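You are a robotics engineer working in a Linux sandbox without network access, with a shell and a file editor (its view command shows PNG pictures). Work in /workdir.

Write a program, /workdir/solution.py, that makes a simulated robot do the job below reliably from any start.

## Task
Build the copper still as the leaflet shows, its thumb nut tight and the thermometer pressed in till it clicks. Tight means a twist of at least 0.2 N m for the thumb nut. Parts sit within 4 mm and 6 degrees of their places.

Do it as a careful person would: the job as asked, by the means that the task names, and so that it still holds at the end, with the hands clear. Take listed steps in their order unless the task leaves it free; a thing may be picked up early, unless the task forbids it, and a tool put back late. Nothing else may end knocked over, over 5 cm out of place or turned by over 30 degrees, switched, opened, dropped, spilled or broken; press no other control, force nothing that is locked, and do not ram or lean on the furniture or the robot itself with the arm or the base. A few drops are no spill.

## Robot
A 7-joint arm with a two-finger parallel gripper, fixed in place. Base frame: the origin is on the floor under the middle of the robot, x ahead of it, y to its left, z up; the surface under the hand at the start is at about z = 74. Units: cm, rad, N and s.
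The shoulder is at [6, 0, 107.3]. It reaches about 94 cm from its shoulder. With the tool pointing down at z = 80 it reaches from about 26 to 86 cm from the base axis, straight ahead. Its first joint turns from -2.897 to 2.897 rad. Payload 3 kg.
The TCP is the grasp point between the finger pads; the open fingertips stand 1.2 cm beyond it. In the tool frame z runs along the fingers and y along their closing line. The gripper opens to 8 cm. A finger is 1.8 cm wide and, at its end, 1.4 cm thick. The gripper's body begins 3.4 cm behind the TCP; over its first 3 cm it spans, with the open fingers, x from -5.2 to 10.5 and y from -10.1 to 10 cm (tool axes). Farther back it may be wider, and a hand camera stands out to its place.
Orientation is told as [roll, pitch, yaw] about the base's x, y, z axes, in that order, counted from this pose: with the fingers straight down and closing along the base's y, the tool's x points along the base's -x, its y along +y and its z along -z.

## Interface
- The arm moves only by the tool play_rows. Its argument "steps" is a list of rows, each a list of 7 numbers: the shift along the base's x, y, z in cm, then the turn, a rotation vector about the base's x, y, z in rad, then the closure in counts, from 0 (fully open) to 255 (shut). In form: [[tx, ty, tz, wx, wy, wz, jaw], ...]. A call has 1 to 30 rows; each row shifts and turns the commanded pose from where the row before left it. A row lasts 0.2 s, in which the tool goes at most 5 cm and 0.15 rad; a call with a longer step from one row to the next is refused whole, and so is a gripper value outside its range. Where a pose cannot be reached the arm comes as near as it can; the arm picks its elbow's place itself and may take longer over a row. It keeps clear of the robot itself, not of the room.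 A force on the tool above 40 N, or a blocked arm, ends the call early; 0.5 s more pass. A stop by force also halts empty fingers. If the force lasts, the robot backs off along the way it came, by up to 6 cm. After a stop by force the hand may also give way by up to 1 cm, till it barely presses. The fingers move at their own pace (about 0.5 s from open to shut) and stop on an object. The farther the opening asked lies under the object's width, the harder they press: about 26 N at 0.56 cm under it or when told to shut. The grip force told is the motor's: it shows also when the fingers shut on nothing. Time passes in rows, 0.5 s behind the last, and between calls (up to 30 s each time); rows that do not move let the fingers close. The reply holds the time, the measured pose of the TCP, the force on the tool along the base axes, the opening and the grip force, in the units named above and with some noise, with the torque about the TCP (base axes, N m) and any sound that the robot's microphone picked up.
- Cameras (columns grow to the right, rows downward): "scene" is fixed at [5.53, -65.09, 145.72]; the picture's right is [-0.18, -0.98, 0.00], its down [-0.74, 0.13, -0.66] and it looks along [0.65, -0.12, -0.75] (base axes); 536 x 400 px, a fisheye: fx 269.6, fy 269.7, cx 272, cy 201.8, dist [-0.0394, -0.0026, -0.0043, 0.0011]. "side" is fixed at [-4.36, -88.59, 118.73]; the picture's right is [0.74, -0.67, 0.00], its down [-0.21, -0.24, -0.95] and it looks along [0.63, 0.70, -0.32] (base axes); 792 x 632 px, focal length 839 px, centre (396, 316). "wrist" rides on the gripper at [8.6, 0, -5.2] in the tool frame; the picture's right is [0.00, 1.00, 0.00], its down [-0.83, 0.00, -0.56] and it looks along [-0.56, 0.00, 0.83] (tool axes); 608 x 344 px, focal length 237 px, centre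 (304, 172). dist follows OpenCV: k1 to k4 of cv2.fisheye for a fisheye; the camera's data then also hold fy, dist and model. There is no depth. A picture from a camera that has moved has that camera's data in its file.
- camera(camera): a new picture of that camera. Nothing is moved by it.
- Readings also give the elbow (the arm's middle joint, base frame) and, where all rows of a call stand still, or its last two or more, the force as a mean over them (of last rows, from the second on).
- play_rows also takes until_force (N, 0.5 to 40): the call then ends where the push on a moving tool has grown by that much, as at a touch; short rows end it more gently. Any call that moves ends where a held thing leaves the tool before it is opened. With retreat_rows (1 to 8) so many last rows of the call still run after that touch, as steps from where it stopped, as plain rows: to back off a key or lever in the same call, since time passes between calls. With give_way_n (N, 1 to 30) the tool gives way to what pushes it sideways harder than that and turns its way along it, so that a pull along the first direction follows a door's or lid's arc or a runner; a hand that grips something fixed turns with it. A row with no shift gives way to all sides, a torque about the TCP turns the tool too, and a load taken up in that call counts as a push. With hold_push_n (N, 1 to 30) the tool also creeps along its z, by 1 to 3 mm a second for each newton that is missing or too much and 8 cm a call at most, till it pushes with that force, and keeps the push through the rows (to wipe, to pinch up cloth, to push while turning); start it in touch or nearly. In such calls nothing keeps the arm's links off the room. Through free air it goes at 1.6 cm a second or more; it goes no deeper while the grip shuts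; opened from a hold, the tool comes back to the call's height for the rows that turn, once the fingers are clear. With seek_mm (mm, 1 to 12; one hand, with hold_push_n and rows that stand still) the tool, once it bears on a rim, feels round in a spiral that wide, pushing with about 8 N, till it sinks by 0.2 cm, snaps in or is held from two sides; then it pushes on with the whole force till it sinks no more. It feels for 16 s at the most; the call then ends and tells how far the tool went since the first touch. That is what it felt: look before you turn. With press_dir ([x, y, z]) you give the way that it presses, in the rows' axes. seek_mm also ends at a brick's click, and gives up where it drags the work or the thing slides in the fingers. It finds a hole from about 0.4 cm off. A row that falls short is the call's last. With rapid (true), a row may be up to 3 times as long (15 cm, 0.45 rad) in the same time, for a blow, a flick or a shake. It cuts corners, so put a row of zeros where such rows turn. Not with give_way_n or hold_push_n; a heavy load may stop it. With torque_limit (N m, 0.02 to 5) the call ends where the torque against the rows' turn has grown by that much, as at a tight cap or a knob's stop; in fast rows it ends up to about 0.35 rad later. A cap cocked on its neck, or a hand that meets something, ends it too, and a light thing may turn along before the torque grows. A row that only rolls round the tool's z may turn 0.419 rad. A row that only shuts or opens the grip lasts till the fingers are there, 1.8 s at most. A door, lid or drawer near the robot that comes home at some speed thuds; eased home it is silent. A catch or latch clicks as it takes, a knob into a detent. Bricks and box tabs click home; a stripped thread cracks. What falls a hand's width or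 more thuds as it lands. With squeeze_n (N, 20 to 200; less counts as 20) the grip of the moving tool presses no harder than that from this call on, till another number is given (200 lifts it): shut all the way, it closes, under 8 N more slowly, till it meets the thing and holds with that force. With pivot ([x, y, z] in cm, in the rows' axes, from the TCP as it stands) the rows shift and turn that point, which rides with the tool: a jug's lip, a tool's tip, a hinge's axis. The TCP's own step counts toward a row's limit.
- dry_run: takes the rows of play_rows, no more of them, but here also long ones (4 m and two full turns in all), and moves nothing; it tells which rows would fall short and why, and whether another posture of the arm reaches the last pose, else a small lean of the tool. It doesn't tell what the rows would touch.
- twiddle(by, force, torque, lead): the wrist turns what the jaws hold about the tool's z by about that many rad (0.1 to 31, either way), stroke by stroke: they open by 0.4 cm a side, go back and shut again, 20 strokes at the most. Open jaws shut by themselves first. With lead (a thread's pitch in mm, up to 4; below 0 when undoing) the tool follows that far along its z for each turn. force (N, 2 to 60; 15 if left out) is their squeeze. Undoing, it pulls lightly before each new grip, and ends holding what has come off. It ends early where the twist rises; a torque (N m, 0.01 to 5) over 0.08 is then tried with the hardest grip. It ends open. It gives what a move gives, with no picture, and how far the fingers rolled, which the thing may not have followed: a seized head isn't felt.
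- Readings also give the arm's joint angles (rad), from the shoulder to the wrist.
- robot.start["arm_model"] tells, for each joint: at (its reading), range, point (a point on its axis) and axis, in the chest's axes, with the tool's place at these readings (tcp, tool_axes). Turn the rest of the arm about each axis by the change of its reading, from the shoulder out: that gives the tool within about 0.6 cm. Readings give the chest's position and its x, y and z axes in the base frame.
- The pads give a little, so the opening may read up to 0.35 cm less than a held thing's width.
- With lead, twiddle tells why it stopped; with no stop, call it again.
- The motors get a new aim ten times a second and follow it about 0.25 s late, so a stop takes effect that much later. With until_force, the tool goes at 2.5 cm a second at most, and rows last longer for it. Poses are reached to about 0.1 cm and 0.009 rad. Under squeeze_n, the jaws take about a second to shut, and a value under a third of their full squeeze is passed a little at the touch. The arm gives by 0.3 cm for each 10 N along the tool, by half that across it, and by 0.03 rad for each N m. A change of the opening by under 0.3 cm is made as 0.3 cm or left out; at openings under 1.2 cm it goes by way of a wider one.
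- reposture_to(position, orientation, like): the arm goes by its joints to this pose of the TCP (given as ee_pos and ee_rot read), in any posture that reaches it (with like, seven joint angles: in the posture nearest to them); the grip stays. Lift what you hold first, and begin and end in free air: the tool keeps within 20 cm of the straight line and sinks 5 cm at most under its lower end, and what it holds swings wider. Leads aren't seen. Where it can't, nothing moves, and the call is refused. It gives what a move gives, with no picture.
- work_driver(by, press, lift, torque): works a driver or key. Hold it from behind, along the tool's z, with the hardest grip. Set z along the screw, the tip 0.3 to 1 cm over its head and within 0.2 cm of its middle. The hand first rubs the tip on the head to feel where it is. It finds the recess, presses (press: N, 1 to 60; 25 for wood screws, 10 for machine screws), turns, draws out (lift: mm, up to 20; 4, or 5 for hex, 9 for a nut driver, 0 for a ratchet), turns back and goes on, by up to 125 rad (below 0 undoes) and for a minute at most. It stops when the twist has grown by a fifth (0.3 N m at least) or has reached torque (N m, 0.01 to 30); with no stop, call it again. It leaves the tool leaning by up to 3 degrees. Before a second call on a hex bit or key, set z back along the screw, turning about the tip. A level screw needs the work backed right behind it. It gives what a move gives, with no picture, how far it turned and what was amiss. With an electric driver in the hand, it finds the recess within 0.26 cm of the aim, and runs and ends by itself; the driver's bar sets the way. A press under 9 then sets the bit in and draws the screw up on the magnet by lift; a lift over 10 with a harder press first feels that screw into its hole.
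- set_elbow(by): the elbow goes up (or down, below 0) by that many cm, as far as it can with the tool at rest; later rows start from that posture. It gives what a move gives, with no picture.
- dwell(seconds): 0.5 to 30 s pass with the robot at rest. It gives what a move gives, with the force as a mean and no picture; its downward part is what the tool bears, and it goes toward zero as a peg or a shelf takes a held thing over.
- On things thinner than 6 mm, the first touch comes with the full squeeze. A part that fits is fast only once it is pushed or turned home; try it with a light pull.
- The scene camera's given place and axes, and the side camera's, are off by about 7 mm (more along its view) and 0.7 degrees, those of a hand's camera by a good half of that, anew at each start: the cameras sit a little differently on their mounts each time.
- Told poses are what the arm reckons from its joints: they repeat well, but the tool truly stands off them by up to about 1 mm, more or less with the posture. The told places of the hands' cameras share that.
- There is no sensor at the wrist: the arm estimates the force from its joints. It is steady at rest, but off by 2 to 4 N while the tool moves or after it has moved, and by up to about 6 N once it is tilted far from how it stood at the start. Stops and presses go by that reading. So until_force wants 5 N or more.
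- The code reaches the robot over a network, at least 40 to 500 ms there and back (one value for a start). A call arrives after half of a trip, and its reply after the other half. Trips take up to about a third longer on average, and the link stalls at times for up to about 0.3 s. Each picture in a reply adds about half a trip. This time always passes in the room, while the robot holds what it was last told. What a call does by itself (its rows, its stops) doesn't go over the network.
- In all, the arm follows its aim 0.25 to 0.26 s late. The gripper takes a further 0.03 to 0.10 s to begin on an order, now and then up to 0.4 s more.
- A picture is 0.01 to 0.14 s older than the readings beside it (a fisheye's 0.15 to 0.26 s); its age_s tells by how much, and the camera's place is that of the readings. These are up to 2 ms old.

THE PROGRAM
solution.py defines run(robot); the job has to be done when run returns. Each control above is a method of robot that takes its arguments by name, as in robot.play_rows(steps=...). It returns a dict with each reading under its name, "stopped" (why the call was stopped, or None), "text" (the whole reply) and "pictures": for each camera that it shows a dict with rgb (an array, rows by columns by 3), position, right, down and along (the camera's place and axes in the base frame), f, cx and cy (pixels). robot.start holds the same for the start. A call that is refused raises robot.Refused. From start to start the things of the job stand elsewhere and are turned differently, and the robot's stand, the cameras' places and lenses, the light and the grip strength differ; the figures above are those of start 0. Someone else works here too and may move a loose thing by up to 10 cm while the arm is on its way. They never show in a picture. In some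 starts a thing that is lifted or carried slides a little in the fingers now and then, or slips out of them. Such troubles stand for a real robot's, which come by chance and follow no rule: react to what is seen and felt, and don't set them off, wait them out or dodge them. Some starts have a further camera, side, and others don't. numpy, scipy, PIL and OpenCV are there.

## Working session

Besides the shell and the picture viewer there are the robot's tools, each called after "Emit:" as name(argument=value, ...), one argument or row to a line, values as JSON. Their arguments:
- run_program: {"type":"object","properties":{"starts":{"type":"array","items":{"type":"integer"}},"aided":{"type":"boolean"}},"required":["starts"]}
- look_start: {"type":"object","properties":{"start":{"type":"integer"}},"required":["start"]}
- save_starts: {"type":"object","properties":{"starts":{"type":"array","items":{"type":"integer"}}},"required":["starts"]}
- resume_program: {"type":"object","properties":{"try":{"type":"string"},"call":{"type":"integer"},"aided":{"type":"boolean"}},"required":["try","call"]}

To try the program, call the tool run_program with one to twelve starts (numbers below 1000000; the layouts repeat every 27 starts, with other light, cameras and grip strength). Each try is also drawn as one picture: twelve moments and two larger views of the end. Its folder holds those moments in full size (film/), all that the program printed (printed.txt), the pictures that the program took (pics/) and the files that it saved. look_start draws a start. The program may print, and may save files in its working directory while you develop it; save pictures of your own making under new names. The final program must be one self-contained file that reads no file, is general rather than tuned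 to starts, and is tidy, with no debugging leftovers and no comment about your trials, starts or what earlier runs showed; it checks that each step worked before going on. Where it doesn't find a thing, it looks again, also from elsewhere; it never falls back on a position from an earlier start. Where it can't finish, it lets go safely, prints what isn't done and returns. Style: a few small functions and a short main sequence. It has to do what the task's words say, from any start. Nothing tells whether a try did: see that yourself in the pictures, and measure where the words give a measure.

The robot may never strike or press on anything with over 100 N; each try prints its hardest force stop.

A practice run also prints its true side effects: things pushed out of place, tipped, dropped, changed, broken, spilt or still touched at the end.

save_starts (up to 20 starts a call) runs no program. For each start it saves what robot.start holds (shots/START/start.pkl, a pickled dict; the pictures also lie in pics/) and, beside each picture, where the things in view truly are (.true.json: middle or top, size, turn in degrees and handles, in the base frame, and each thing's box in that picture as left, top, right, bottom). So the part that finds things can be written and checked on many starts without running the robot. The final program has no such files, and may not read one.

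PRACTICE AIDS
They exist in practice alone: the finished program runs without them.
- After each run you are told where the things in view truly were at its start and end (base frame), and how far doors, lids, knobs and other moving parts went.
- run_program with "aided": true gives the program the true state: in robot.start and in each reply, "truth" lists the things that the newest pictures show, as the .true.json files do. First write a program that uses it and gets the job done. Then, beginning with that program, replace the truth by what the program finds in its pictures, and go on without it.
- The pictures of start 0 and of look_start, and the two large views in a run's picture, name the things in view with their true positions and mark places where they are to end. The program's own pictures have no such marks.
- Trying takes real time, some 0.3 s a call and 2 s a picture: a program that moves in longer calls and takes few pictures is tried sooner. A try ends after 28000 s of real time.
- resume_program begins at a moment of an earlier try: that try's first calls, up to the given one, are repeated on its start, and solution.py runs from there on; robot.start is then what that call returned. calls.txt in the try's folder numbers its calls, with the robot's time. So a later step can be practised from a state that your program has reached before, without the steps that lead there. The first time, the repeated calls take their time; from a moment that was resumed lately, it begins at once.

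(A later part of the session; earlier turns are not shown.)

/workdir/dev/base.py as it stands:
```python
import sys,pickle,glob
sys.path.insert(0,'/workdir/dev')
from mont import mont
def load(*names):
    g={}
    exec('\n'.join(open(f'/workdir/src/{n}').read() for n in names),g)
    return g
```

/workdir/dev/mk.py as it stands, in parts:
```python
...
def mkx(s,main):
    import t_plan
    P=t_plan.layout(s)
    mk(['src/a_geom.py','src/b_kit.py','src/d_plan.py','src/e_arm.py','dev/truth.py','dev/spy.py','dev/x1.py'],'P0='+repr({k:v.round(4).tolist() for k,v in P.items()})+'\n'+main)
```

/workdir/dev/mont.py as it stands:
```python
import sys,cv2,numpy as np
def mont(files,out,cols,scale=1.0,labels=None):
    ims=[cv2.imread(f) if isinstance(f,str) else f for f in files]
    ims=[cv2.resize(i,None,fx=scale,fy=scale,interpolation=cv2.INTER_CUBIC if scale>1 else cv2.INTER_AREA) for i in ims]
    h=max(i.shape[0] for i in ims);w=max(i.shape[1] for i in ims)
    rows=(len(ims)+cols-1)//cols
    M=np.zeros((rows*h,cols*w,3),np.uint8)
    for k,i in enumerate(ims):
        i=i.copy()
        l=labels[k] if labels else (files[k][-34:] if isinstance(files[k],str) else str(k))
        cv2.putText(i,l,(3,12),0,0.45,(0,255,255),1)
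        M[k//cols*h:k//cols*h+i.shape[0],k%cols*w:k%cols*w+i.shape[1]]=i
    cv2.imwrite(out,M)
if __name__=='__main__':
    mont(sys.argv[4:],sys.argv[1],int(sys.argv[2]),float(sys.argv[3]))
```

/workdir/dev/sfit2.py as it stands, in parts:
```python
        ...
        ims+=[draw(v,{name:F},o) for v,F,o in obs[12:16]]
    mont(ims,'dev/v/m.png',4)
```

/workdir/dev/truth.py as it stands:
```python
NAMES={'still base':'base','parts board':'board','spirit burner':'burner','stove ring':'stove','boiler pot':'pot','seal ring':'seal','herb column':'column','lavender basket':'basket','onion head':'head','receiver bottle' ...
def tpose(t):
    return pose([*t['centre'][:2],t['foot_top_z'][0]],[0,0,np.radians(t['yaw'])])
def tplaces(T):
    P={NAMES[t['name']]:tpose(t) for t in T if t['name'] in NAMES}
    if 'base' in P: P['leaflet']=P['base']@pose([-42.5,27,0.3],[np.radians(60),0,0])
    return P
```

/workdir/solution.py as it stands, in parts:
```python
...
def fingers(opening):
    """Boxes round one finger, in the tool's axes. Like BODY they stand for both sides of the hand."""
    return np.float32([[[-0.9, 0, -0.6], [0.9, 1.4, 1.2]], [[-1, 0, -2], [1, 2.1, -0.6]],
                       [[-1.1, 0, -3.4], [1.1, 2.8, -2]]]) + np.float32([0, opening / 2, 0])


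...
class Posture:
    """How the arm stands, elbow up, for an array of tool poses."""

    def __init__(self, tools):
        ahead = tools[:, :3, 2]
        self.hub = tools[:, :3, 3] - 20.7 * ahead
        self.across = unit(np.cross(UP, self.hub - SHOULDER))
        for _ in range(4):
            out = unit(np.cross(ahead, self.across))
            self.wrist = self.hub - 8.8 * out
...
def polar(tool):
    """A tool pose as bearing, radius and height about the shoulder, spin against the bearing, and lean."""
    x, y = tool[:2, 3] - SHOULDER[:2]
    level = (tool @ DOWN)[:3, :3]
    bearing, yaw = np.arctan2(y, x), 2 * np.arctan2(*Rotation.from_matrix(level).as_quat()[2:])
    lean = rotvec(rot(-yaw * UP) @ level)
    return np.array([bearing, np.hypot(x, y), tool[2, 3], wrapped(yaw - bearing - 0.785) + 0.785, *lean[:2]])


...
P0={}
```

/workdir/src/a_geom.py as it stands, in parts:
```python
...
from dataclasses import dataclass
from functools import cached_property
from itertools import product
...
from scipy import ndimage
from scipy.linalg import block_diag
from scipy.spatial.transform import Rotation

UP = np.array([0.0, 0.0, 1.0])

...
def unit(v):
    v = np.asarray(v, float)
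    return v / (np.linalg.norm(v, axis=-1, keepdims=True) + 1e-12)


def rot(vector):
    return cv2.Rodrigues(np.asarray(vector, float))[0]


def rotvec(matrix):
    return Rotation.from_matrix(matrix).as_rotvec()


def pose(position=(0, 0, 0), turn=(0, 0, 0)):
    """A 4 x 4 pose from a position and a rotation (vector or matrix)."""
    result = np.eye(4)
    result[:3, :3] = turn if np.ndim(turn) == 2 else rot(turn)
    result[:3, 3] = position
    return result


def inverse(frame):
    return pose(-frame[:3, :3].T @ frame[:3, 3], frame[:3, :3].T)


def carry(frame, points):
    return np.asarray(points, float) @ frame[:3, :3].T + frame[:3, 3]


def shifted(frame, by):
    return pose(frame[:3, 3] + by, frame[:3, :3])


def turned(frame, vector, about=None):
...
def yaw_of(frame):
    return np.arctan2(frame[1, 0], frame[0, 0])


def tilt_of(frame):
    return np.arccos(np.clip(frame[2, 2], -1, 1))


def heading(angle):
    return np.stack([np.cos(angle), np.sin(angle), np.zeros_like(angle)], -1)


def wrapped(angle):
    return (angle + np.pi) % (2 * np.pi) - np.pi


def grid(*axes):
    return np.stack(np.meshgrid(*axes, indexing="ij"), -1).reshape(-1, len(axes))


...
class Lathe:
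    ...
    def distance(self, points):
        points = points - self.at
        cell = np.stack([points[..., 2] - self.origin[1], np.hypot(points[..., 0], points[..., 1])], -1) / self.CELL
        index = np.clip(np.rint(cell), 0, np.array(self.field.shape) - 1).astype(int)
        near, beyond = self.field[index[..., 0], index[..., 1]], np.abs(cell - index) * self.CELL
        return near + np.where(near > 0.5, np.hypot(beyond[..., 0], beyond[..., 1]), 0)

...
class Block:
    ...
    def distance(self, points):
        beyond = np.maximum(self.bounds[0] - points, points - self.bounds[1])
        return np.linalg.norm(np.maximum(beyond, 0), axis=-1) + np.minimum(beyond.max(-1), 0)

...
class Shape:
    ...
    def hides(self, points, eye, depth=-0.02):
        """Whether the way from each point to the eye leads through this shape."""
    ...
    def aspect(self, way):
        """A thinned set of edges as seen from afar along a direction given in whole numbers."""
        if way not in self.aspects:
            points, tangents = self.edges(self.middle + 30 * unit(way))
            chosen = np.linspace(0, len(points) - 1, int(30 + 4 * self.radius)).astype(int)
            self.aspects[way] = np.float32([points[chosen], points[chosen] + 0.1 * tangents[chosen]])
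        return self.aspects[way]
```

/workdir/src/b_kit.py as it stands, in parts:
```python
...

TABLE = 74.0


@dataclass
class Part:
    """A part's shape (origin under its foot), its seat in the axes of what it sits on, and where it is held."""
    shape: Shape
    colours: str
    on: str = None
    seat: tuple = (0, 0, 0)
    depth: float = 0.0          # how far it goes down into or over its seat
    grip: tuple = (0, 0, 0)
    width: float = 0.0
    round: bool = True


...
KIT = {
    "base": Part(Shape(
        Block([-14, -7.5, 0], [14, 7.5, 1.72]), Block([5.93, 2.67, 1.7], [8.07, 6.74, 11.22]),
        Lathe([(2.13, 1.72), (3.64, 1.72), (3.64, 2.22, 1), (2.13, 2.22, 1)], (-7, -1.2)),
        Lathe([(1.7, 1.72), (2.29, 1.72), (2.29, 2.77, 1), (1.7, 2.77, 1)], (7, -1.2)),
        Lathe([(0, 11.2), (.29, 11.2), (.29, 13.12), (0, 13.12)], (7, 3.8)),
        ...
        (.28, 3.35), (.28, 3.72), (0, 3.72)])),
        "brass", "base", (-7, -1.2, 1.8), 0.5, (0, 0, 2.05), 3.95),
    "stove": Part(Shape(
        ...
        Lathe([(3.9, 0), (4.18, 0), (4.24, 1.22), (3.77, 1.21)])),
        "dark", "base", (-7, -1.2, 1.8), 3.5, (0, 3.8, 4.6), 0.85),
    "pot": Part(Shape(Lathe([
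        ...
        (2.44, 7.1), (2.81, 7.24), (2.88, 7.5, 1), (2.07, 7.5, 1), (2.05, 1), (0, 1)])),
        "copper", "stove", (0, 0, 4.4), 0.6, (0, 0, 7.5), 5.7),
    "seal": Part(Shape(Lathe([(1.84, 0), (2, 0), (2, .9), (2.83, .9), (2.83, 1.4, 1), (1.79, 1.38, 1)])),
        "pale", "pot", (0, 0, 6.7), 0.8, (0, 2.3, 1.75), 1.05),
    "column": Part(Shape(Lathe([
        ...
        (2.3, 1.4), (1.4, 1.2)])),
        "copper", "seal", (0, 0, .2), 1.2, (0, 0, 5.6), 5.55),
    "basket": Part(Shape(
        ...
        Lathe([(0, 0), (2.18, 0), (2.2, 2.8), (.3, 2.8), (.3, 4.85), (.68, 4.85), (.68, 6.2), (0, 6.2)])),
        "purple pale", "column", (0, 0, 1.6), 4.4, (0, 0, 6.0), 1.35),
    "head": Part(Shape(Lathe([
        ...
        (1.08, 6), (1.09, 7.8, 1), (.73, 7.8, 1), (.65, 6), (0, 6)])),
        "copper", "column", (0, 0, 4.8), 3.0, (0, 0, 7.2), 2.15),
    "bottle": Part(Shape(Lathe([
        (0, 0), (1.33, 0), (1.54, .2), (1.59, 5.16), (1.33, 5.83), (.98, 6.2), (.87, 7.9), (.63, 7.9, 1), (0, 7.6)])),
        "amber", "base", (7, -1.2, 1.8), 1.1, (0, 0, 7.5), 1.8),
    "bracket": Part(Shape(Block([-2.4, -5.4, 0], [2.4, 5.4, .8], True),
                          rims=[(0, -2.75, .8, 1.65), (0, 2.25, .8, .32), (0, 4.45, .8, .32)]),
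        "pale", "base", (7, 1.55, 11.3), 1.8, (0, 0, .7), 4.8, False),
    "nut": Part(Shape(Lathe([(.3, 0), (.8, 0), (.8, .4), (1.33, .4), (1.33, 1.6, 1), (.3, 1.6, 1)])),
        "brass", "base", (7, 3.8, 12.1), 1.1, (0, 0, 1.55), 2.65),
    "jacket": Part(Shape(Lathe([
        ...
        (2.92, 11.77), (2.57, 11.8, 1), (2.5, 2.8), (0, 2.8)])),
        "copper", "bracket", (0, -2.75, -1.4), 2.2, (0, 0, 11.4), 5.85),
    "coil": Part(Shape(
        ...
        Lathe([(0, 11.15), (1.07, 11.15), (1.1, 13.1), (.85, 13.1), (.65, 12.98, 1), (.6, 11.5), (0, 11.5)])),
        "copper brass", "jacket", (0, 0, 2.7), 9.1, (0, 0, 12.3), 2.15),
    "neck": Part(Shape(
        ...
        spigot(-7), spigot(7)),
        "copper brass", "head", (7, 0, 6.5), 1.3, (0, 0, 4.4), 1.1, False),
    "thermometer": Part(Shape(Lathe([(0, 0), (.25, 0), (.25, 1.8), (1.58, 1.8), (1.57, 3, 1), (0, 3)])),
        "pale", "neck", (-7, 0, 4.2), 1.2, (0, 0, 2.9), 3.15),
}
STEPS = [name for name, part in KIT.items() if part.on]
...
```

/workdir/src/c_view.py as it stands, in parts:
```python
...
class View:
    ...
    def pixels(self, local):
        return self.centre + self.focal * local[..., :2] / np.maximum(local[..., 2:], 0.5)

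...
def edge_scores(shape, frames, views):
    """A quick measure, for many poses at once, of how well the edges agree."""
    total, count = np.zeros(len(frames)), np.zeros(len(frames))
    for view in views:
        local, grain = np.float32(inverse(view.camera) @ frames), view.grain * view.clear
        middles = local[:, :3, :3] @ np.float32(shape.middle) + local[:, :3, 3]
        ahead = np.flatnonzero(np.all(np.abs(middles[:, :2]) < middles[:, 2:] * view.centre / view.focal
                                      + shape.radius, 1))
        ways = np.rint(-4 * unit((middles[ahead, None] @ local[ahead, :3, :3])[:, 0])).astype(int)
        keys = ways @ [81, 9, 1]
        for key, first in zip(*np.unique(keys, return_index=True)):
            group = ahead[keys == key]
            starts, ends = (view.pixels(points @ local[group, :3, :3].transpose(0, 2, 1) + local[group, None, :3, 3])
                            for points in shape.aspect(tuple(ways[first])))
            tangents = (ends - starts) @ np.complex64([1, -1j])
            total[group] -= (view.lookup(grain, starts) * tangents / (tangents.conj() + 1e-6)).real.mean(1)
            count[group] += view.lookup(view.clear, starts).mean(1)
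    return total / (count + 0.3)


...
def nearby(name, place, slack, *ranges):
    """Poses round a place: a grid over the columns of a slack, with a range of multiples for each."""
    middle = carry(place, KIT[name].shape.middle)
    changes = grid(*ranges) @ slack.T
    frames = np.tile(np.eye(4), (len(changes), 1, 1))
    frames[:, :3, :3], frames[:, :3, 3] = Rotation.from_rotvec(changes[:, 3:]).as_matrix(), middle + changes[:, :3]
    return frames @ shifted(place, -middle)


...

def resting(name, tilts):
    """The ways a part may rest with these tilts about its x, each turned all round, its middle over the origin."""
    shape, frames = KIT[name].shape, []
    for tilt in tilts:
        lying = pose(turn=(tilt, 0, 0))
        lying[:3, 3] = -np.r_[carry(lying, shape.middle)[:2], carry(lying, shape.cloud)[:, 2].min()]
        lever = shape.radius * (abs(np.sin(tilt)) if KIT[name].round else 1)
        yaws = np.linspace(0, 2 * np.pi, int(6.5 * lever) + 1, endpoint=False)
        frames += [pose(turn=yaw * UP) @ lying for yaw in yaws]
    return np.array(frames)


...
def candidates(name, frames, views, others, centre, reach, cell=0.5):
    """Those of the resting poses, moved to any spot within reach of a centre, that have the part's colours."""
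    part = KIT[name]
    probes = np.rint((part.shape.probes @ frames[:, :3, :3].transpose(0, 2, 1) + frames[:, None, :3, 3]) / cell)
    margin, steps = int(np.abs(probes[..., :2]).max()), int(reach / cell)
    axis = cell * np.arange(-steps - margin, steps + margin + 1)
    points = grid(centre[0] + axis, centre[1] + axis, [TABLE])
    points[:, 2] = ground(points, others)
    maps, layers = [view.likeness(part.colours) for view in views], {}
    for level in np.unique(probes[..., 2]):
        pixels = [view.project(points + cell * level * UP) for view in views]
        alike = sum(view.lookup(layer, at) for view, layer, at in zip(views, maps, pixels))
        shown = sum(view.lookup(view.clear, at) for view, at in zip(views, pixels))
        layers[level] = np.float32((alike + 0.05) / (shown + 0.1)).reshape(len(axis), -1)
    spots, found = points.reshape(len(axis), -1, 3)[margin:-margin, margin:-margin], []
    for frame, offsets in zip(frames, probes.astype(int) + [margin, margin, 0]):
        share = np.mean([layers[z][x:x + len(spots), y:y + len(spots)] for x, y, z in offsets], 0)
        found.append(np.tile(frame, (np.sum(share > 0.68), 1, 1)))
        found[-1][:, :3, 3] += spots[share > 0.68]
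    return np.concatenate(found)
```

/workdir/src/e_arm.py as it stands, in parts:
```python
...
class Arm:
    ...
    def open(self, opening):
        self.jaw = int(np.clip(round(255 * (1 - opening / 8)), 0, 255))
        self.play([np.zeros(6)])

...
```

```bash
cd /workdir && grep -E "^\[|rolled|strokes|^stopped|clock" runs/008_start13/printed.txt | cut -c1-200; echo; grep -E "^\[|rolled|strokes|^stopped" runs/009_start13/printed.txt | cut -c1-200; head -30 runs/010_start13/printed.txt | cut -c1-120
```

```text
[55.31 -2.02 88.23] [-0.04 49.35 88.23 -0.52 -0.   -0.01] [2.025, -0.332, -2.101, 2.403, -0.518, 0.621, 0.894]
clock: 309.9
fingers rolled: 0.995
strokes: 1
[-0.04 49.33 88.24 -1.53  0.   -0.01]
clock: 337.8
fingers rolled: 6.004
strokes: 3
[-0.04 49.34 88.18 -1.24 -0.   -0.01]
clock: 397.7
fingers rolled: 15.882
strokes: 6
[-0.04 49.35 87.97 -1.42 -0.01 -0.  ]

fingers rolled: 7.994
strokes: 4 None [-0.26, 0.07, -0.03] [1.2, 0.2, 0.3]
[-0.04 49.33 87.85 -0.01  0.    0.01]
fingers rolled: 7.994
strokes: 5 None [-0.14, 0.0, 0.05] [0.1, 0.5, 0.1]
[-0.04 49.36 87.79 -1.06  0.    0.01]
fingers rolled: 7.994
strokes: 4 None [-0.35, 0.07, 0.02] [0.9, 1.1, 1.1]
[-0.04 49.33 87.74  0.38 -0.   -0.01]
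fingers rolled: 0.297
strokes: 2
stopped: the twist at the wrist rose to the torque asked for the twist at the wrist rose to the torque asked for [-0.26, 0.02, -0.04] [0.6, -0.1, 0.5]
[-0.04 49.27 87.72  0.05  0.   -0.01]
fingers rolled: 0.297
strokes: 2
stopped: the twist at the wrist rose to the torque asked for dict_keys(['stopped', 'text', 'clock', 'ee_pos', 'ee_rot', 'contact_force', 'mean force', 'torque', 'gripper_width', 'finger_force', 'joint
s 435.1 [87.83 -0.01] -0.03 [1.2, 0.2, 0.3] 4.09 0.1 None
back 437.4 [87.86  2.91] 0.06 [-0.2, 0.2, 1.5] 3.58 0.1 None
shut 438.5 [87.85  2.9 ] 0.11 [-0.7, -1.1, 2.0] 2.63 39.3 None
turn 440.4 [87.82  0.8 ] 0.02 [0.3, 1.9, 1.1] 2.63 39.0 None
open 441.4 [87.82  0.8 ] 0.02 [0.7, 2.9, 1.0] 3.61 0.2 None
back 444.1 [87.86  2.91] -0.02 [0.1, -1.4, 1.1] 3.61 0.2 None
shut 445.2 [87.84  2.9 ] -0.03 [0.2, -0.6, 0.9] 2.63 38.6 None
turn 447.9 [87.81  0.8 ] -0.04 [0.0, -0.2, 1.0] 2.63 38.9 None
open 449.0 [87.81  0.8 ] -0.02 [0.5, 1.1, 0.3] 3.61 0.1 None
back 451.7 [87.8   2.91] -0.03 [2.0, 0.7, 1.5] 3.61 0.1 None
shut 452.8 [87.8  2.9] -0.04 [1.1, -0.1, 1.9] 2.63 38.7 None
turn 455.0 [87.78  0.8 ] -0.13 [0.3, -1.3, 1.3] 2.63 38.8 None
open 456.1 [87.78  0.8 ] -0.05 [0.3, -0.1, 1.4] 3.61 0.0 None
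([55.3, -2.0, 86.9], [86.1, 87.7], -169.0, 0) ([53.1, -2.0, 85.7], [85.3, 86.1], -90.0, 0)
shut 460.1 [87.84  2.9 ] 0.12 [-0.8, -0.4, 1.7] 2.6 39.3 None
t 462.0 [87.83  2.3 ] -0.07 [-0.8, -1.1, -0.1] 2.6 39.7 None
t 462.9 [87.83  2.28] -0.03 [-0.2, -2.4, 0.9] 2.6 38.5 None
t 463.7 [87.83  2.24] 0.07 [-0.5, -3.3, 1.9] 2.6 38.9 None
t 464.6 [87.83  2.22] -0.01 [-0.8, -2.1, 1.4] 2.6 38.8 None
t 465.4 [87.83  2.18] 0.13 [1.4, -0.9, 0.9] 2.63 39.5 None
t 466.3 [87.83  2.16] 0.14 [1.0, -2.0, -0.4] 2.63 39.0 None
t 467.2 [87.82  2.13] 0.15 [-0.4, -3.2, 2.0] 2.63 38.9 None
t 468.1 [87.82  2.1 ] 0.2 [-0.2, -1.7, 1.3] 2.63 39.1 None
t 468.9 [87.82  2.07] 0.28 [0.8, 1.5, 1.3] 2.63 38.8 None
t 469.8 [87.82  2.04] 0.17 [-0.8, -0.3, 2.2] 2.63 38.7 None
t 470.6 [87.82  2.01] 0.17 [1.8, 1.2, 0.8] 2.63 38.5 None
t 471.5 [87.83  1.98] 0.06 [0.4, 0.8, 0.7] 2.6 38.6 None
t 472.4 [87.82  1.94] 0.02 [-0.2, 0.6, 0.0] 2.6 39.1 None
t 473.2 [87.82  1.92] 0.02 [0.6, 0.3, -0.5] 2.6 38.9 None
t 474.1 [87.82  1.88] 0.0 [1.3, 1.0, 1.0] 2.58 39.0 None
```

```bash
cd /workdir && cp -r src /tmp/src_ctx3 && python - <<'EOF'
import re
s=open('src/b_kit.py').read()
s=s.replace('''    """A part's shape (origin under its foot), its seat in the axes of what it sits on, and where it is held."""
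    shape: Shape
    colours: str
    on: str = None
    seat: tuple = (0, 0, 0)
    depth: float = 0.0          # how far it goes down into or over its seat
    grip: tuple = (0, 0, 0)
    width: float = 0.0
    round: bool = True
''','''    """A part's shape (origin under its foot) and its seat in the axes of what it sits on."""
    shape: Shape
    colours: str
    on: str = None
    seat: tuple = (0, 0, 0)
    depth: float = 0.0      # how far it goes down into or over its seat
    grips: tuple = ()       # x, y, z, width and turn of the jaws about z; the best first
    round: bool = True
    proud: float = 0.35     # how high over its seat it may stop when it is set in
''')
rep={
'0.5, (0, 0, 2.05), 3.95)':'0.5, [(0, 0, 2.05, 3.95, 0)])',
'3.5, (0, 3.8, 4.6), 0.85)':'3.5, [(0, 3.8, 4.6, .85, 0)])',
'0.6, (0, 0, 7.5), 5.7)':'0.6, [(0, 0, 7.5, 5.7, 0)])',
'0.8, (0, 2.3, 1.75), 1.05)':'0.8, [(0, 2.3, 1.75, 1.05, 0)], proud=0.45)',
'1.2, (0, 0, 5.6), 5.55)':'1.2, [(0, 0, 5.6, 5.55, 0), (0, 0, 3.5, 5.2, 0)], proud=0.6)',
'4.4, (0, 0, 6.0), 1.35)':'4.4, [(0, 0, 6, 1.35, 0), (0, 0, 2.4, 4.35, 0)])',
'3.0, (0, 0, 7.2), 2.15)':'3.0, [(0, 0, 7.2, 2.15, 0)])',
'1.1, (0, 0, 7.5), 1.8)':'1.1, [(0, 0, 7.5, 1.8, 0), (0, 0, 4.2, 3.15, 0)])',
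'1.8, (0, 0, .7), 4.8, False)':'1.8, [(0, y, .7, 4.8, np.pi / 2) for y in (0, 1.5, 3)], round=False)',
'1.1, (0, 0, 1.55), 2.65)':'1.1, [(0, 0, 1.55, 2.65, 0)], proud=0.85)',
'2.2, (0, 0, 11.4), 5.85)':'2.2, [(0, 0, 11.4, 5.85, 0), (0, 0, 8, 5.55, 0)])',
'9.1, (0, 0, 12.3), 2.15)':'9.1, [(0, 0, 12.3, 2.15, 0), (0, 0, 5, 4.4, 0)])',
'1.3, (0, 0, 4.4), 1.1, False)':'1.3,\n        [*((x, 0, 4.4, 1.1, 0) for x in (0, -2.5, 2.5)), (7, 0, 1.9, 2.06, np.pi / 2)], round=False)',
'1.2, (0, 0, 2.9), 3.15)':'1.2, [(0, 0, 2.9, 3.15, 0)], proud=1.1)',
}
for a,b in rep.items():
    assert s.count(a)==1,a
    s=s.replace(a,b)
s=s.replace("TABLE = 74.0\n","TABLE = 74.0\nWALL = 45.0     # room behind the middle of the still's base\n")
open('src/b_kit.py','w').write(s)
s=open('src/a_geom.py').read()
s=s.replace("from functools import cached_property","from functools import cache, cached_property")
s=s.replace("from scipy.linalg import block_diag\n","from scipy.linalg import block_diag\nfrom scipy.sparse import coo_matrix, csgraph\nfrom scipy.spatial import Delaunay, cKDTree\n")
s=s.replace('''def inverse(frame):''','''def poses(positions, turns):
    """An array of poses from arrays of positions and rotation vectors."""
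    result = np.tile(np.eye(4), (len(turns), 1, 1))
    result[:, :3, :3], result[:, :3, 3] = Rotation.from_rotvec(turns).as_matrix(), positions
    return result


def inverse(frame):''')
s=s.replace('''    return np.asarray(points, float) @ frame[:3, :3].T + frame[:3, 3]
''','''    return np.asarray(points, float) @ frame[:3, :3].T + frame[:3, 3]


def carry_all(frames, points):
    frames = np.float32(frames)
    return np.float32(points) @ frames[:, :3, :3].transpose(0, 2, 1) + frames[:, None, :3, 3]
''')
s=s.replace('''    return np.arctan2(frame[1, 0], frame[0, 0])''','''    return np.arctan2(frame[..., 1, 0], frame[..., 0, 0])''')
s=s.replace('''    return np.arccos(np.clip(frame[2, 2], -1, 1))''','''    return np.arccos(np.clip(frame[..., 2, 2], -1, 1))''')
open('src/a_geom.py','w').write(s)
s=open('src/c_view.py').read()
s=s.replace('''    frames = np.tile(np.eye(4), (len(changes), 1, 1))
    frames[:, :3, :3], frames[:, :3, 3] = Rotation.from_rotvec(changes[:, 3:]).as_matrix(), middle + changes[:, :3]
    return frames @ shifted(place, -middle)''','''    return poses(middle + changes[:, :3], changes[:, 3:]) @ shifted(place, -middle)''')
s=s.replace('''            starts, ends = (view.pixels(points @ local[group, :3, :3].transpose(0, 2, 1) + local[group, None, :3, 3])
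                            for points in shape.aspect(tuple(ways[first])))''','''            starts, ends = (view.pixels(carry_all(local[group], points)) for points in shape.aspect(tuple(ways[first])))''')
s=s.replace('''np.rint((part.shape.probes @ frames[:, :3, :3].transpose(0, 2, 1) + frames[:, None, :3, 3]) / cell)''','''np.rint(carry_all(frames, part.shape.probes) / cell)''')
s=s.replace('''def resting(name, tilts):''','''def resting(name, tilts, turns=None):''')
s=s.replace('''int(6.5 * lever) + 1, endpoint=False)''','''turns or int(6.5 * lever) + 1, endpoint=False)''')
open('src/c_view.py','w').write(s)
EOF
cat > src/d_plan.py <<'EOF'


# ------------------------------------------------------------------ reach and room

SHOULDER = np.array([6.0, 0.0, 107.3])
DOWN = pose(turn=np.diag([-1.0, 1.0, -1.0]))
EYE = np.array([8.6, 0.0, -5.2])
UPPER_ARM, FOREARM, FULL_STRETCH = 32.66, 39.28, 70.8
ROOMY = 4.0
BODY = np.float32([[[-2.3, 0, -5], [2.3, 10.2, -3.4]], [[-3.1, 0, -10.7], [3.1, 10.2, -5]],
                   [[-5.2, 0, -9], [0, 4, -4.4]], [[6.8, 0, -8.7], [10.8, 1.6, -4.3]],
                   [[0, 0, -10.7], [7, 0.9, -6.5]], [[-8, 0, -15], [4.5, 8, -10.7]]])


def fingers(opening):
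    """Boxes round one finger, in the tool's axes. Like BODY they stand for both sides of the hand."""
    return np.float32([[[-0.9, 0, -0.6], [0.9, 1.4, 1.2]], [[-1, 0, -2], [1, 2.1, -0.6]],
                       [[-1.1, 0, -3.4], [1.1, 2.8, -2]]]) + np.float32([0, opening / 2, 0])


def box_distance(boxes, points):
    x, y, z = points[..., 0], np.abs(points[..., 1]), points[..., 2]
    squares = [sum(np.square(value - np.clip(value, low, high)) for value, low, high in zip((x, y, z), *box))
               for box in boxes]
    return np.sqrt(np.min(squares, 0))


def box_points(boxes, spacing=np.inf):
    """Points on the faces of the boxes, or just their corners."""
    points = []
    for low, high in boxes:
        block = grid(*(np.linspace(a, b, int((b - a) / spacing) + 2) for a, b in zip(low, high)))
        points.append(block[np.any(np.isclose(block, low) | np.isclose(block, high), 1)])
    return np.vstack([np.vstack(points) * [1, side, 1] for side in (1, -1)])


def angle_about(axis, a, b):
    return np.arctan2(np.sum(np.cross(a, b) * axis, -1), np.sum(a * b, -1))


class Posture:
    """How the arm stands, elbow up, for an array of tool poses."""

    def __init__(self, tools):
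        ahead = tools[:, :3, 2]
        self.hub = tools[:, :3, 3] - 20.7 * ahead
        self.across = unit(np.cross(UP, self.hub - SHOULDER))
        for _ in range(4):
            out = unit(np.cross(ahead, self.across))
            self.wrist = self.hub - 8.8 * out
            span = self.wrist - SHOULDER
            self.stretch = length = np.linalg.norm(span, axis=1)
            bearing, rise = np.arctan2(span[:, 1], span[:, 0]), np.arcsin(span[:, 2] / length)
            upper, fore = (np.arccos(np.clip((a * a + length ** 2 - b * b) / (2 * a * length), -1, 1))
                           for a, b in ((UPPER_ARM, FOREARM), (FOREARM, UPPER_ARM)))
            lift, dip = rise + upper, rise - fore - 0.212
            forward = np.cos(dip)[:, None] * heading(bearing) + np.sin(dip)[:, None] * UP
            side, hinge = heading(bearing + np.pi / 2), np.cross(forward, ahead)
            self.across = unit(hinge * np.sign(np.sum(hinge * side, 1))[:, None] + 0.15 * side)
        self.elbow = SHOULDER + UPPER_ARM * (np.cos(lift)[:, None] * heading(bearing) + np.sin(lift)[:, None] * UP)
        roll = angle_about(ahead, out, -tools[:, :3, 0])
        self.joints = np.stack([bearing, 1.315 - lift, 0 * lift, lift + 0.255 - dip,
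                                angle_about(forward, side, self.across), angle_about(self.across, forward, ahead),
                                wrapped(roll + 0.785) - 0.785], 1)
        self.reachable = ((length < FULL_STRETCH) & (length > 24) & (self.joints[:, 5] > -0.45)
                          & (np.abs(self.joints[:, 6] + 0.785) < 2.6))

    def balls(self):
        """The middles of balls, 7 cm in radius, that enclose the arm behind the hand."""
        forearm = [self.wrist + share * (self.elbow - self.wrist) for share in (0.2, 0.4, 0.6)]
        return np.stack([self.hub, self.wrist - 4.5 * self.across, self.wrist + 4.5 * self.across, *forearm], 1)


def inside_room(points, places):
    """The height of points over the table, or their distance from the wall where that is less."""
    behind = (points - places["base"][:3, 3]) @ places["base"][:3, 1] if "base" in places else -np.inf
    return np.minimum(points[..., 2] - TABLE, WALL - behind)


def gaps(tools, opening, places):
    """Free room by tool pose and by thing (table and wall last), for the fingers and for the rest of the arm."""
    result = np.full((len(tools), len(places) + 1, 2), ROOMY)
    turns, origins, balls = np.float32(tools[:, :3, :3]), np.float32(tools[:, None, :3, 3]), Posture(tools).balls()
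    for mover, boxes in enumerate((fingers(opening), BODY)):
        result[:, -1, mover] = inside_room(carry_all(tools, box_points(boxes)), places).min(1, initial=ROOMY)
        for k, (name, place) in enumerate(places.items()):
            shape = KIT[name].shape
            middles = ((np.float32(carry(place, shape.middle)) - origins) @ turns)[:, 0]
            near = (box_distance(boxes, middles) < shape.radius + ROOMY) & (result[:, :, mover].min(1) > 0)
            if near.any():
                cloud = np.float32(carry(place, shape.cloud))
                cloud = cloud[cKDTree(origins[near, 0]).query(cloud)[0] < (10, 22)[mover]]
                result[near, k, mover] = box_distance(boxes, (cloud - origins[near]) @ turns[near]).min(1, initial=ROOMY)
    arm = [KIT[name].shape.distance(carry(inverse(place), balls)) for name, place in places.items()]
    result[..., 1] = np.minimum(result[..., 1], np.stack([*arm, inside_room(balls, places)], 1).min(2) - 7)
    return result


def burden(tools, opening, places, cost=0.0, limit=np.inf):
    """Adds to a cost what it takes to work at each tool pose, coming from behind and leaving upward.
    It is infinite where that cannot be done, or not under the limit."""
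    posture, lean = Posture(tools), np.pi - tilt_of(tools)
    cost = cost + 4 * lean ** 2 + 0.1 * posture.joints[:, 6] ** 2 + posture.joints[:, 4] ** 2
    cost = np.where(posture.reachable, cost + np.exp(posture.stretch - FULL_STRETCH), np.inf)
    for up, back, things in [(0, 0, {})] + [(*step, places) for step in ((0, 0), (0, 4), (4, 0), (0, 8), (9, 0))]:
        alive = cost < limit
        if alive.any():
            room = gaps(pose(up * UP) @ tools[alive] @ pose(-back * UP), opening, things)
            crowding = 2 * np.exp(-room[..., 0] / 0.4) + 4 * np.exp(-room[..., 1] / 0.8) - 0.027
            cost[alive] += np.where((room < [0.03, 0.3]).any((1, 2)), np.inf, bool(things) * crowding.sum(1))
    return np.where(cost < limit, cost, np.inf)


def without(places, *names):
    return {name: place for name, place in places.items() if name not in names}


# ------------------------------------------------------------------ ways through the air

def polar(tool):
    """A tool pose as bearing, radius and height about the shoulder, spin against the bearing, and lean."""
    x, y = tool[:2, 3] - SHOULDER[:2]
    level = (tool @ DOWN)[:3, :3]
    bearing, yaw = np.arctan2(y, x), 2 * np.arctan2(*Rotation.from_matrix(level).as_quat()[2:])
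    lean = rotvec(rot(-yaw * UP) @ level)
    return np.array([bearing, np.hypot(x, y), tool[2, 3], wrapped(yaw - bearing - 0.785) + 0.785, *lean[:2]])


def from_polar(rows):
    bearing, radius, height, spin, roll, pitch = np.transpose(rows)[..., None]
    positions = SHOULDER * [1, 1, 0] + radius * heading(bearing[:, 0]) + height * UP
    return poses(positions, (bearing + spin) * UP) @ poses(0, np.c_[roll, pitch, 0 * roll]) @ DOWN


def rough_room(tools, points, places):
    """For each tool pose, to about a cm, how far the arm and the points that ride with it are from all things."""
    cloud = np.vstack([[[0, 0, 0]], *(carry(place, KIT[name].shape.cloud) for name, place in places.items())])
    cloud = cloud[min(1, len(places)):]
    low, high = cloud.min(0) - 11, cloud.max(0) + 11
    empty = np.ones(np.int32(high - low) + 2, bool)
    empty[tuple(np.int32(cloud - low + 0.5).T)] = False
    field = ndimage.distance_transform_edt(empty)

    def room(spots):
        cells = np.int32(np.clip(spots, np.float32(low), np.float32(high)) - np.float32(low - 0.5))
        return np.minimum(field[cells[..., 0], cells[..., 1], cells[..., 2]], inside_room(spots, places) + 1.5).min(1)

    return np.minimum(room(carry_all(tools, points)), room(Posture(tools).balls()) - 6.5)


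def route(start, goal, opening, places, load=None):
    """The best chain of tool poses from start to goal, or None. A load (points in the tool's axes) is carried low and
    round things; an empty hand goes high. Straight above both ends the way is taken to be free."""
    a, b = polar(start), polar(goal)
    change = np.abs(b - a)
    count = int(max(np.hypot(change[0] * max(a[1], b[1]), change[1]) / 3,
                    np.hypot(change[0] + change[3], np.linalg.norm(change[4:])) / 0.16)) + 2
    cells = grid(np.arange(count), np.arange(-6, 5), np.arange(int((TABLE - a[2]) / 2.5), int((128 - a[2]) / 2.5)))
    rows = a + cells[:, :1] / (count - 1) * (b - a)
    rows[:, 1], rows[:, 2] = rows[:, 1] + 3 * cells[:, 1], a[2] + 2.5 * cells[:, 2]
    tools = from_polar(rows)
    hand = box_points([*fingers(opening), *BODY], 1.8)
    room = rough_room(tools, hand if load is None else np.vstack([hand, load]), places)
    ends = [(cells[:, 0] == k) & (cells[:, 1] == 0) & (rows[:, 2] > z - 0.01) & (rows[:, 2] < z + 10.1)
            for k, z in ((0, a[2]), (count - 1, b[2]))]
    if load is None:
        pace = 1 + 12 * np.exp((TABLE - rows[:, 2]) / 8)
    else:
        pace = 1 + 0.25 * np.abs(carry_all(tools, load[::5])[..., 2].min(1) - TABLE - 2)
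    pace += 3 * np.exp(2 - room.clip(1)) + 50 * ~Posture(tools).reachable
    pairs = cKDTree(cells).query_pairs(1.8, output_type="ndarray")
    pairs = pairs[((room > 1.7) | ends[0] | ends[1])[pairs].all(1)]
    corners = carry_all(tools, [[0, 0, 3], EYE, [0, 10, -5], [0, -10, -5]])
    length = np.linalg.norm(corners[pairs[:, 0]] - corners[pairs[:, 1]], axis=-1).max(1) + 0.1
    squeeze = np.maximum(length + 1.5 - room[pairs].sum(1), 0) * ~(ends[0][pairs].all(1) | ends[1][pairs].all(1))
    graph = coo_matrix((length * pace[pairs].mean(1) + 20 * squeeze ** 2, pairs.T), (len(cells),) * 2)
    before = csgraph.dijkstra(graph, False, ends[1].argmax(), True)[1]
    chain = [ends[0].argmax()]
    while before[chain[-1]] >= 0:
        chain.append(before[chain[-1]])
    return [*tools[chain[1:]], goal] if len(chain) > 1 else None


def viewpoints(point, distance, count, places):
    """Tool poses from which the camera sees a point, from sides far apart."""
    leans, spins = span(0.6, 0.3), np.arange(0, 6.2, np.pi / 4)
    angles = grid(leans, leans, spins)
    tools = poses(point, angles * [1, 1, 0]) @ poses(0, angles * UP) @ DOWN @ pose(-distance * UP)
    eyes, cost, chosen = carry_all(tools, [EYE])[:, 0], burden(tools, 8, places), []
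    for name, place in places.items():
        shape, back = KIT[name].shape, inverse(place)
        if shape.distance(carry(back, point)) > 0.3:
            cost += 8 * shape.hides(carry(back, eyes), carry(back, point))
    while len(chosen) < count and np.isfinite(cost).any():
        chosen.append(cost.argmin())
        cost += 8 * np.exp(-np.sum((unit(eyes - point) - unit(eyes[chosen[-1]] - point)) ** 2, 1) / 0.25)
    return sorted(tools[chosen], key=lambda tool: polar(tool)[3])


# ------------------------------------------------------------------ choice of grasps

@dataclass
class Grasp:
    """A tool pose in a part's axes, with the part's width there."""
    cost: float
    tool: np.ndarray
    width: float

    @property
    def opening(self):
        return min(8.0, self.width + 1.2)

    def fits(self, shape):
        """Whether the open hand gets there past the part itself, and both pads then bear on it."""
        cloud = carry(inverse(self.tool), shape.cloud)
        pads = carry(self.tool, grid([-0.6, 0, 0.6], np.array([-1, 1]) * (self.width / 2 - 0.2), [-0.3, 0.3, 0.85]))
        return (shape.distance(pads).reshape(3, 2, 3).min((0, 2)).max() < 0.03 and box_distance(BODY, cloud).min() > 0.5
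                and all(box_distance(fingers(self.opening), cloud + back * UP).min() > 0.15 for back in (0, 1.5, 3)))


@cache
def grasps(name):
    """The ways to hold a part, the cheapest first."""
    part, found = KIT[name], []
    for rank, (x, y, z, width, turn) in enumerate(part.grips):
        pitches = np.radians(span(176 if part.round else 56, 8))
        rolls = np.radians(span(40, 8)) if name == "neck" and not turn else [0]
        flips = [0] if part.round and not y else [0, np.pi]
        for pitch, roll, flip, shallow in product(pitches, rolls, flips, [0] if len(rolls) > 1 else [0, 0.5, 1]):
            higher, lean = 0.9 * abs(np.sin(pitch)) + 1.2 * (np.cos(pitch) - 1), np.hypot(pitch, roll)
            tool = pose((x, y, z + higher), (turn + flip) * UP) @ pose(turn=(roll, 0, 0)) @ pose(turn=(0, pitch, 0))
            found.append(Grasp(3 * lean ** 2 + lean + 0.4 * rank + 2 * shallow, tool @ pose(shallow * UP) @ DOWN, width))
    return sorted((grasp for grasp in found if grasp.fits(part.shape)), key=lambda grasp: grasp.cost)


def spun(name, place):
    """The poses that are all the same to a part. Of a round part's, one has its y level."""
    level = np.arctan2(place[2, 1], place[2, 0]) * (tilt_of(place) > 0.1)
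    spins = level + np.radians(np.arange(0, 360, 15)) if KIT[name].round else np.zeros(1)
    return place @ poses(0, spins[:, None] * UP)


@dataclass
class Goal:
    """Poses at any of which a part may be put, with a cost for each, and how deep it goes in there."""
    frames: np.ndarray
    costs: np.ndarray
    depth: float = 0.0


def plan(name, goal, places):
    """The cheapest way to take a part to a goal: its cost, the grasp and the part's pose to apply it to."""
    best, starts, others = (np.inf, None, None), spun(name, places[name]), without(places, name)
    for grasp in grasps(name):
        if grasp.cost + goal.costs.min() >= best[0]:
            break
        there = burden(starts @ grasp.tool, grasp.opening, others, grasp.cost, best[0] - goal.costs.min())
        if np.isfinite(there).any():
            both = burden(goal.frames @ grasp.tool, grasp.opening, others, there.min() + goal.costs, best[0])
            if both.min() < best[0]:
                best = (both.min(), grasp, starts[there.argmin()])
    return best


def seat_of(name, places):
    """Where a part belongs. Round parts take the base's turn; the neck spans the head and the coil."""
    part, yaw = KIT[name], yaw_of(places["base"])
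    if name == "neck" and "coil" in places:
        head, coil = places["head"][:3, 3], places["coil"][:3, 3]
        return pose([*(head + coil)[:2] / 2, head[2] + part.seat[2]], np.arctan2(*(coil - head)[1::-1]) * UP)
    return pose(carry(places[part.on], part.seat), yaw * UP)


def seating(name, places):
    frames = spun(name, seat_of(name, places))
    return Goal(frames, np.zeros(len(frames)), KIT[name].depth)


def free_spots(name, places, area):
    """A few spots within an area of the table that are far from all things, handy, and near the part."""
    spots = grid(*(np.arange(low, high, 2.0) for low, high in zip(area.min_bound, area.max_bound)))
    spots = spots[area.find_simplex(spots) >= 0]
    clouds = [carry(place, KIT[other].shape.cloud)[:, :2] for other, place in without(places, name).items()]
    room = cKDTree(np.vstack(clouds)).query(spots)[0] - KIT[name].shape.radius
    cost = (6 * np.exp(-room / 4) + ((np.linalg.norm(spots - SHOULDER[:2], axis=1) - 48) / 12) ** 2
            + 0.03 * np.linalg.norm(spots - places[name][:2, 3], axis=1))
    for _ in range(3):
        best = cost.argmin()
        yield np.array([*spots[best], TABLE]), cost[best] + 100 * (room[best] < 0.5)
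        cost[np.linalg.norm(spots - spots[best], axis=1) < 8] = np.inf


def parking(name, places, area):
    """Ways to set a part down for a better grasp: as upright as can be, and else with its top to the robot."""
    part, frames, costs = KIT[name], [], []
    tilts = [0] if not part.round else [90] if name in TOP_HEAVY else [0, 12, 24, 36, 60, 90, 105]
    ways = resting(name, np.radians(tilts), 12)
    ways = np.concatenate([ways @ pose(turn=turn * UP) for turn in (np.pi / 2, -np.pi / 2)[:1 + part.round]])
    for spot, cost in free_spots(name, places, area):
        frames.append(pose(spot) @ ways)
        if part.round:
            costs.append(cost + 15 * tilt_of(ways) + 2 * ways[:, :2, 2] @ unit(spot - SHOULDER)[:2])
        else:
            costs.append(cost + np.abs(wrapped(yaw_of(ways) - yaw_of(places["base"]))))
    return Goal(np.concatenate(frames), np.concatenate(costs))
EOF
cat >> src/b_kit.py <<'EOF'
TOP_HEAVY = ("jacket", "thermometer")
EOF
cat > dev/t_plan.py <<'EOF'
from base import *
import time,os
globals().update(load('a_geom.py','b_kit.py','c_view.py','d_plan.py','../dev/truth.py'))
np.set_printoptions(precision=2,suppress=True,linewidth=200)
A=pickle.load(open('dev/allT.pkl','rb'))
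def layout(s):
    T={}
    for k in A:
        if k%27==s: T.update(A[k])
    for r in (f'006_start{s}',):
        if os.path.exists(f'runs/{r}/log.pkl'): T.update(pickle.load(open(f'runs/{r}/log.pkl','rb'))[1])
    P=tplaces(T.values())
    if 'still leaflet' in T:
        t=T['still leaflet'];P['leaflet']=pose([*t['centre'][:2],74],np.radians(t['yaw'])*UP)@pose([0,-9.65,0.15],(np.radians(60),0,0))
    if 'board' not in P: P['board']=shifted(P['bracket']@pose([-6.5,2.4,0]),-2*UP)
    if s==23:
        t=T['swan neck'];print(t)
    return P
def desc(c,G): return f'{c:.1f}'+('' if G is None or abs(G.tool[2,2])>.999 else f'/{np.degrees(np.arccos(-G.tool[2,2])):.0f}')
if __name__=='__main__':
  t=time.time();print({n:len(grasps(n)) for n in STEPS},time.time()-t)
  for s in map(int,sys.argv[1:]):
    P=layout(s)
    if 'base' not in P: print(s,'no base');continue
    area=Delaunay([p[:2,3] for p in P.values()])
    out=[];t=time.time();P0=dict(P)
    for n in STEPS:
        if n in P:
            g=seating(n,P);c,G,a=plan(n,g,P)
            if c>6:
                o=f'{n[:4]} '+desc(c,G)
                if c>15:
                    o+=' park '+desc(*plan(n,parking(n,P,area),P)[:2])+' early '+desc(*plan(n,parking(n,P0,area),P0)[:2])
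                out.append(o)
        else: out.append(n+'?')
        P[n]=seat_of(n,P)
    print(s,', '.join(out),round(time.time()-t,1),flush=True)
EOF
export OMP_NUM_THREADS=1 OPENBLAS_NUM_THREADS=1; (timeout 550 python dev/t_plan.py 0 1 2 3 4 5 6 7 8 9 10 11 12 13 > /tmp/a.txt 2>&1 &  timeout 550 python dev/t_plan.py 14 15 16 17 18 19 20 21 22 23 24 25 26 > /tmp/b.txt 2>&1; wait); cat /tmp/a.txt /tmp/b.txt
```

```text
{'burner': 131, 'stove': 74, 'pot': 51, 'seal': 44, 'column': 194, 'basket': 190, 'head': 71, 'bottle': 195, 'bracket': 193, 'nut': 104, 'jacket': 90, 'coil': 125, 'neck': 591, 'thermometer': 104} 1.379800796508789
0 brac 13.6/8, neck 7.6/25 5.3
1 brac 8.4/8, neck inf park inf early 7.8/16 6.6
2 brac 15.1/8 park inf early inf, nut inf park inf early inf 5.7
3 brac inf park 15.0/32 early 21.3/32 5.4
4 brac 7.6/8 3.8
5 brac inf park inf early inf, neck inf park inf early 14.4/18 5.2
6 brac 8.6/8 4.1
7 brac 13.8/8 3.3
8 brac 8.2/8 3.7
9  3.8
10 brac 7.0/16, nut 10.4/40 4.5
11  4.3
12 no base
13  4.2
{'burner': 131, 'stove': 74, 'pot': 51, 'seal': 44, 'column': 194, 'basket': 190, 'head': 71, 'bottle': 195, 'bracket': 193, 'nut': 104, 'jacket': 90, 'coil': 125, 'neck': 591, 'thermometer': 104} 1.374955654144287
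14  5.1
15 brac 8.1/8 3.7
16 no base
17 brac inf park inf early inf, neck inf park inf early inf 3.7
18 burn 8.3/32, brac inf park inf early inf 6.1
19  3.6
20 brac 13.2/8 3.7
21 brac 8.7/8 3.9
22 brac 8.3/8, neck inf park inf early inf 13.2
{'name': 'swan neck', 'centre': [77.1, -20.0, 75.0], 'size': [16.1, 2.1, 5.4], 'yaw': 142.0, 'tilt': 93, 'foot_top_z': [73.7, 76.2]}
23  4.1
24 no base
25 brac 7.6/8 4.9
26  4.2
```

```bash
cd /workdir && cat > dev/planview.py <<'EOF'
from t_plan import *
def top(P,title='',tools=(),S=4.2):
    im=np.full((int(75*S),int(125*S),3),245,np.uint8)
    B=P['base'];Bi=inverse(B)
    def px(p): q=carry(Bi,p); return np.int32(np.stack([(q[...,0]+62)*S,(47-q[...,1])*S],-1))
    for k,(n,F) in enumerate(P.items()):
        c=carry(F,KIT[n].shape.cloud);col=tuple(int(x) for x in np.random.RandomState(len(n)*7+ord(n[1])).randint(0,200,3))
        for p in px(c): cv2.circle(im,tuple(map(int,p)),1,col,-1)
    for n,F in P.items(): cv2.putText(im,n[:4],tuple(map(int,px(F[:3,3]))),0,0.4,(0,0,255),1)
    c=px(SHOULDER)
    for r in (32,79): cv2.circle(im,tuple(map(int,c)),int(r*S),(0,160,0),1)
    for T in tools:
        for p in px(carry(T,box_points([*BODY,*fingers(4)],1.5))): cv2.circle(im,tuple(map(int,p)),1,(255,0,0),-1)
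    cv2.putText(im,title,(5,im.shape[0]-8),0,0.6,(0,0,0),2)
    return im
if __name__=='__main__':
    mont([top(layout(int(s)),s) for s in sys.argv[1:]],'dev/v/m.png',2,1.0,['']*20)
EOF
python dev/planview.py 1 2 3 5 17 18 22 10
```

```text
(no output)
```

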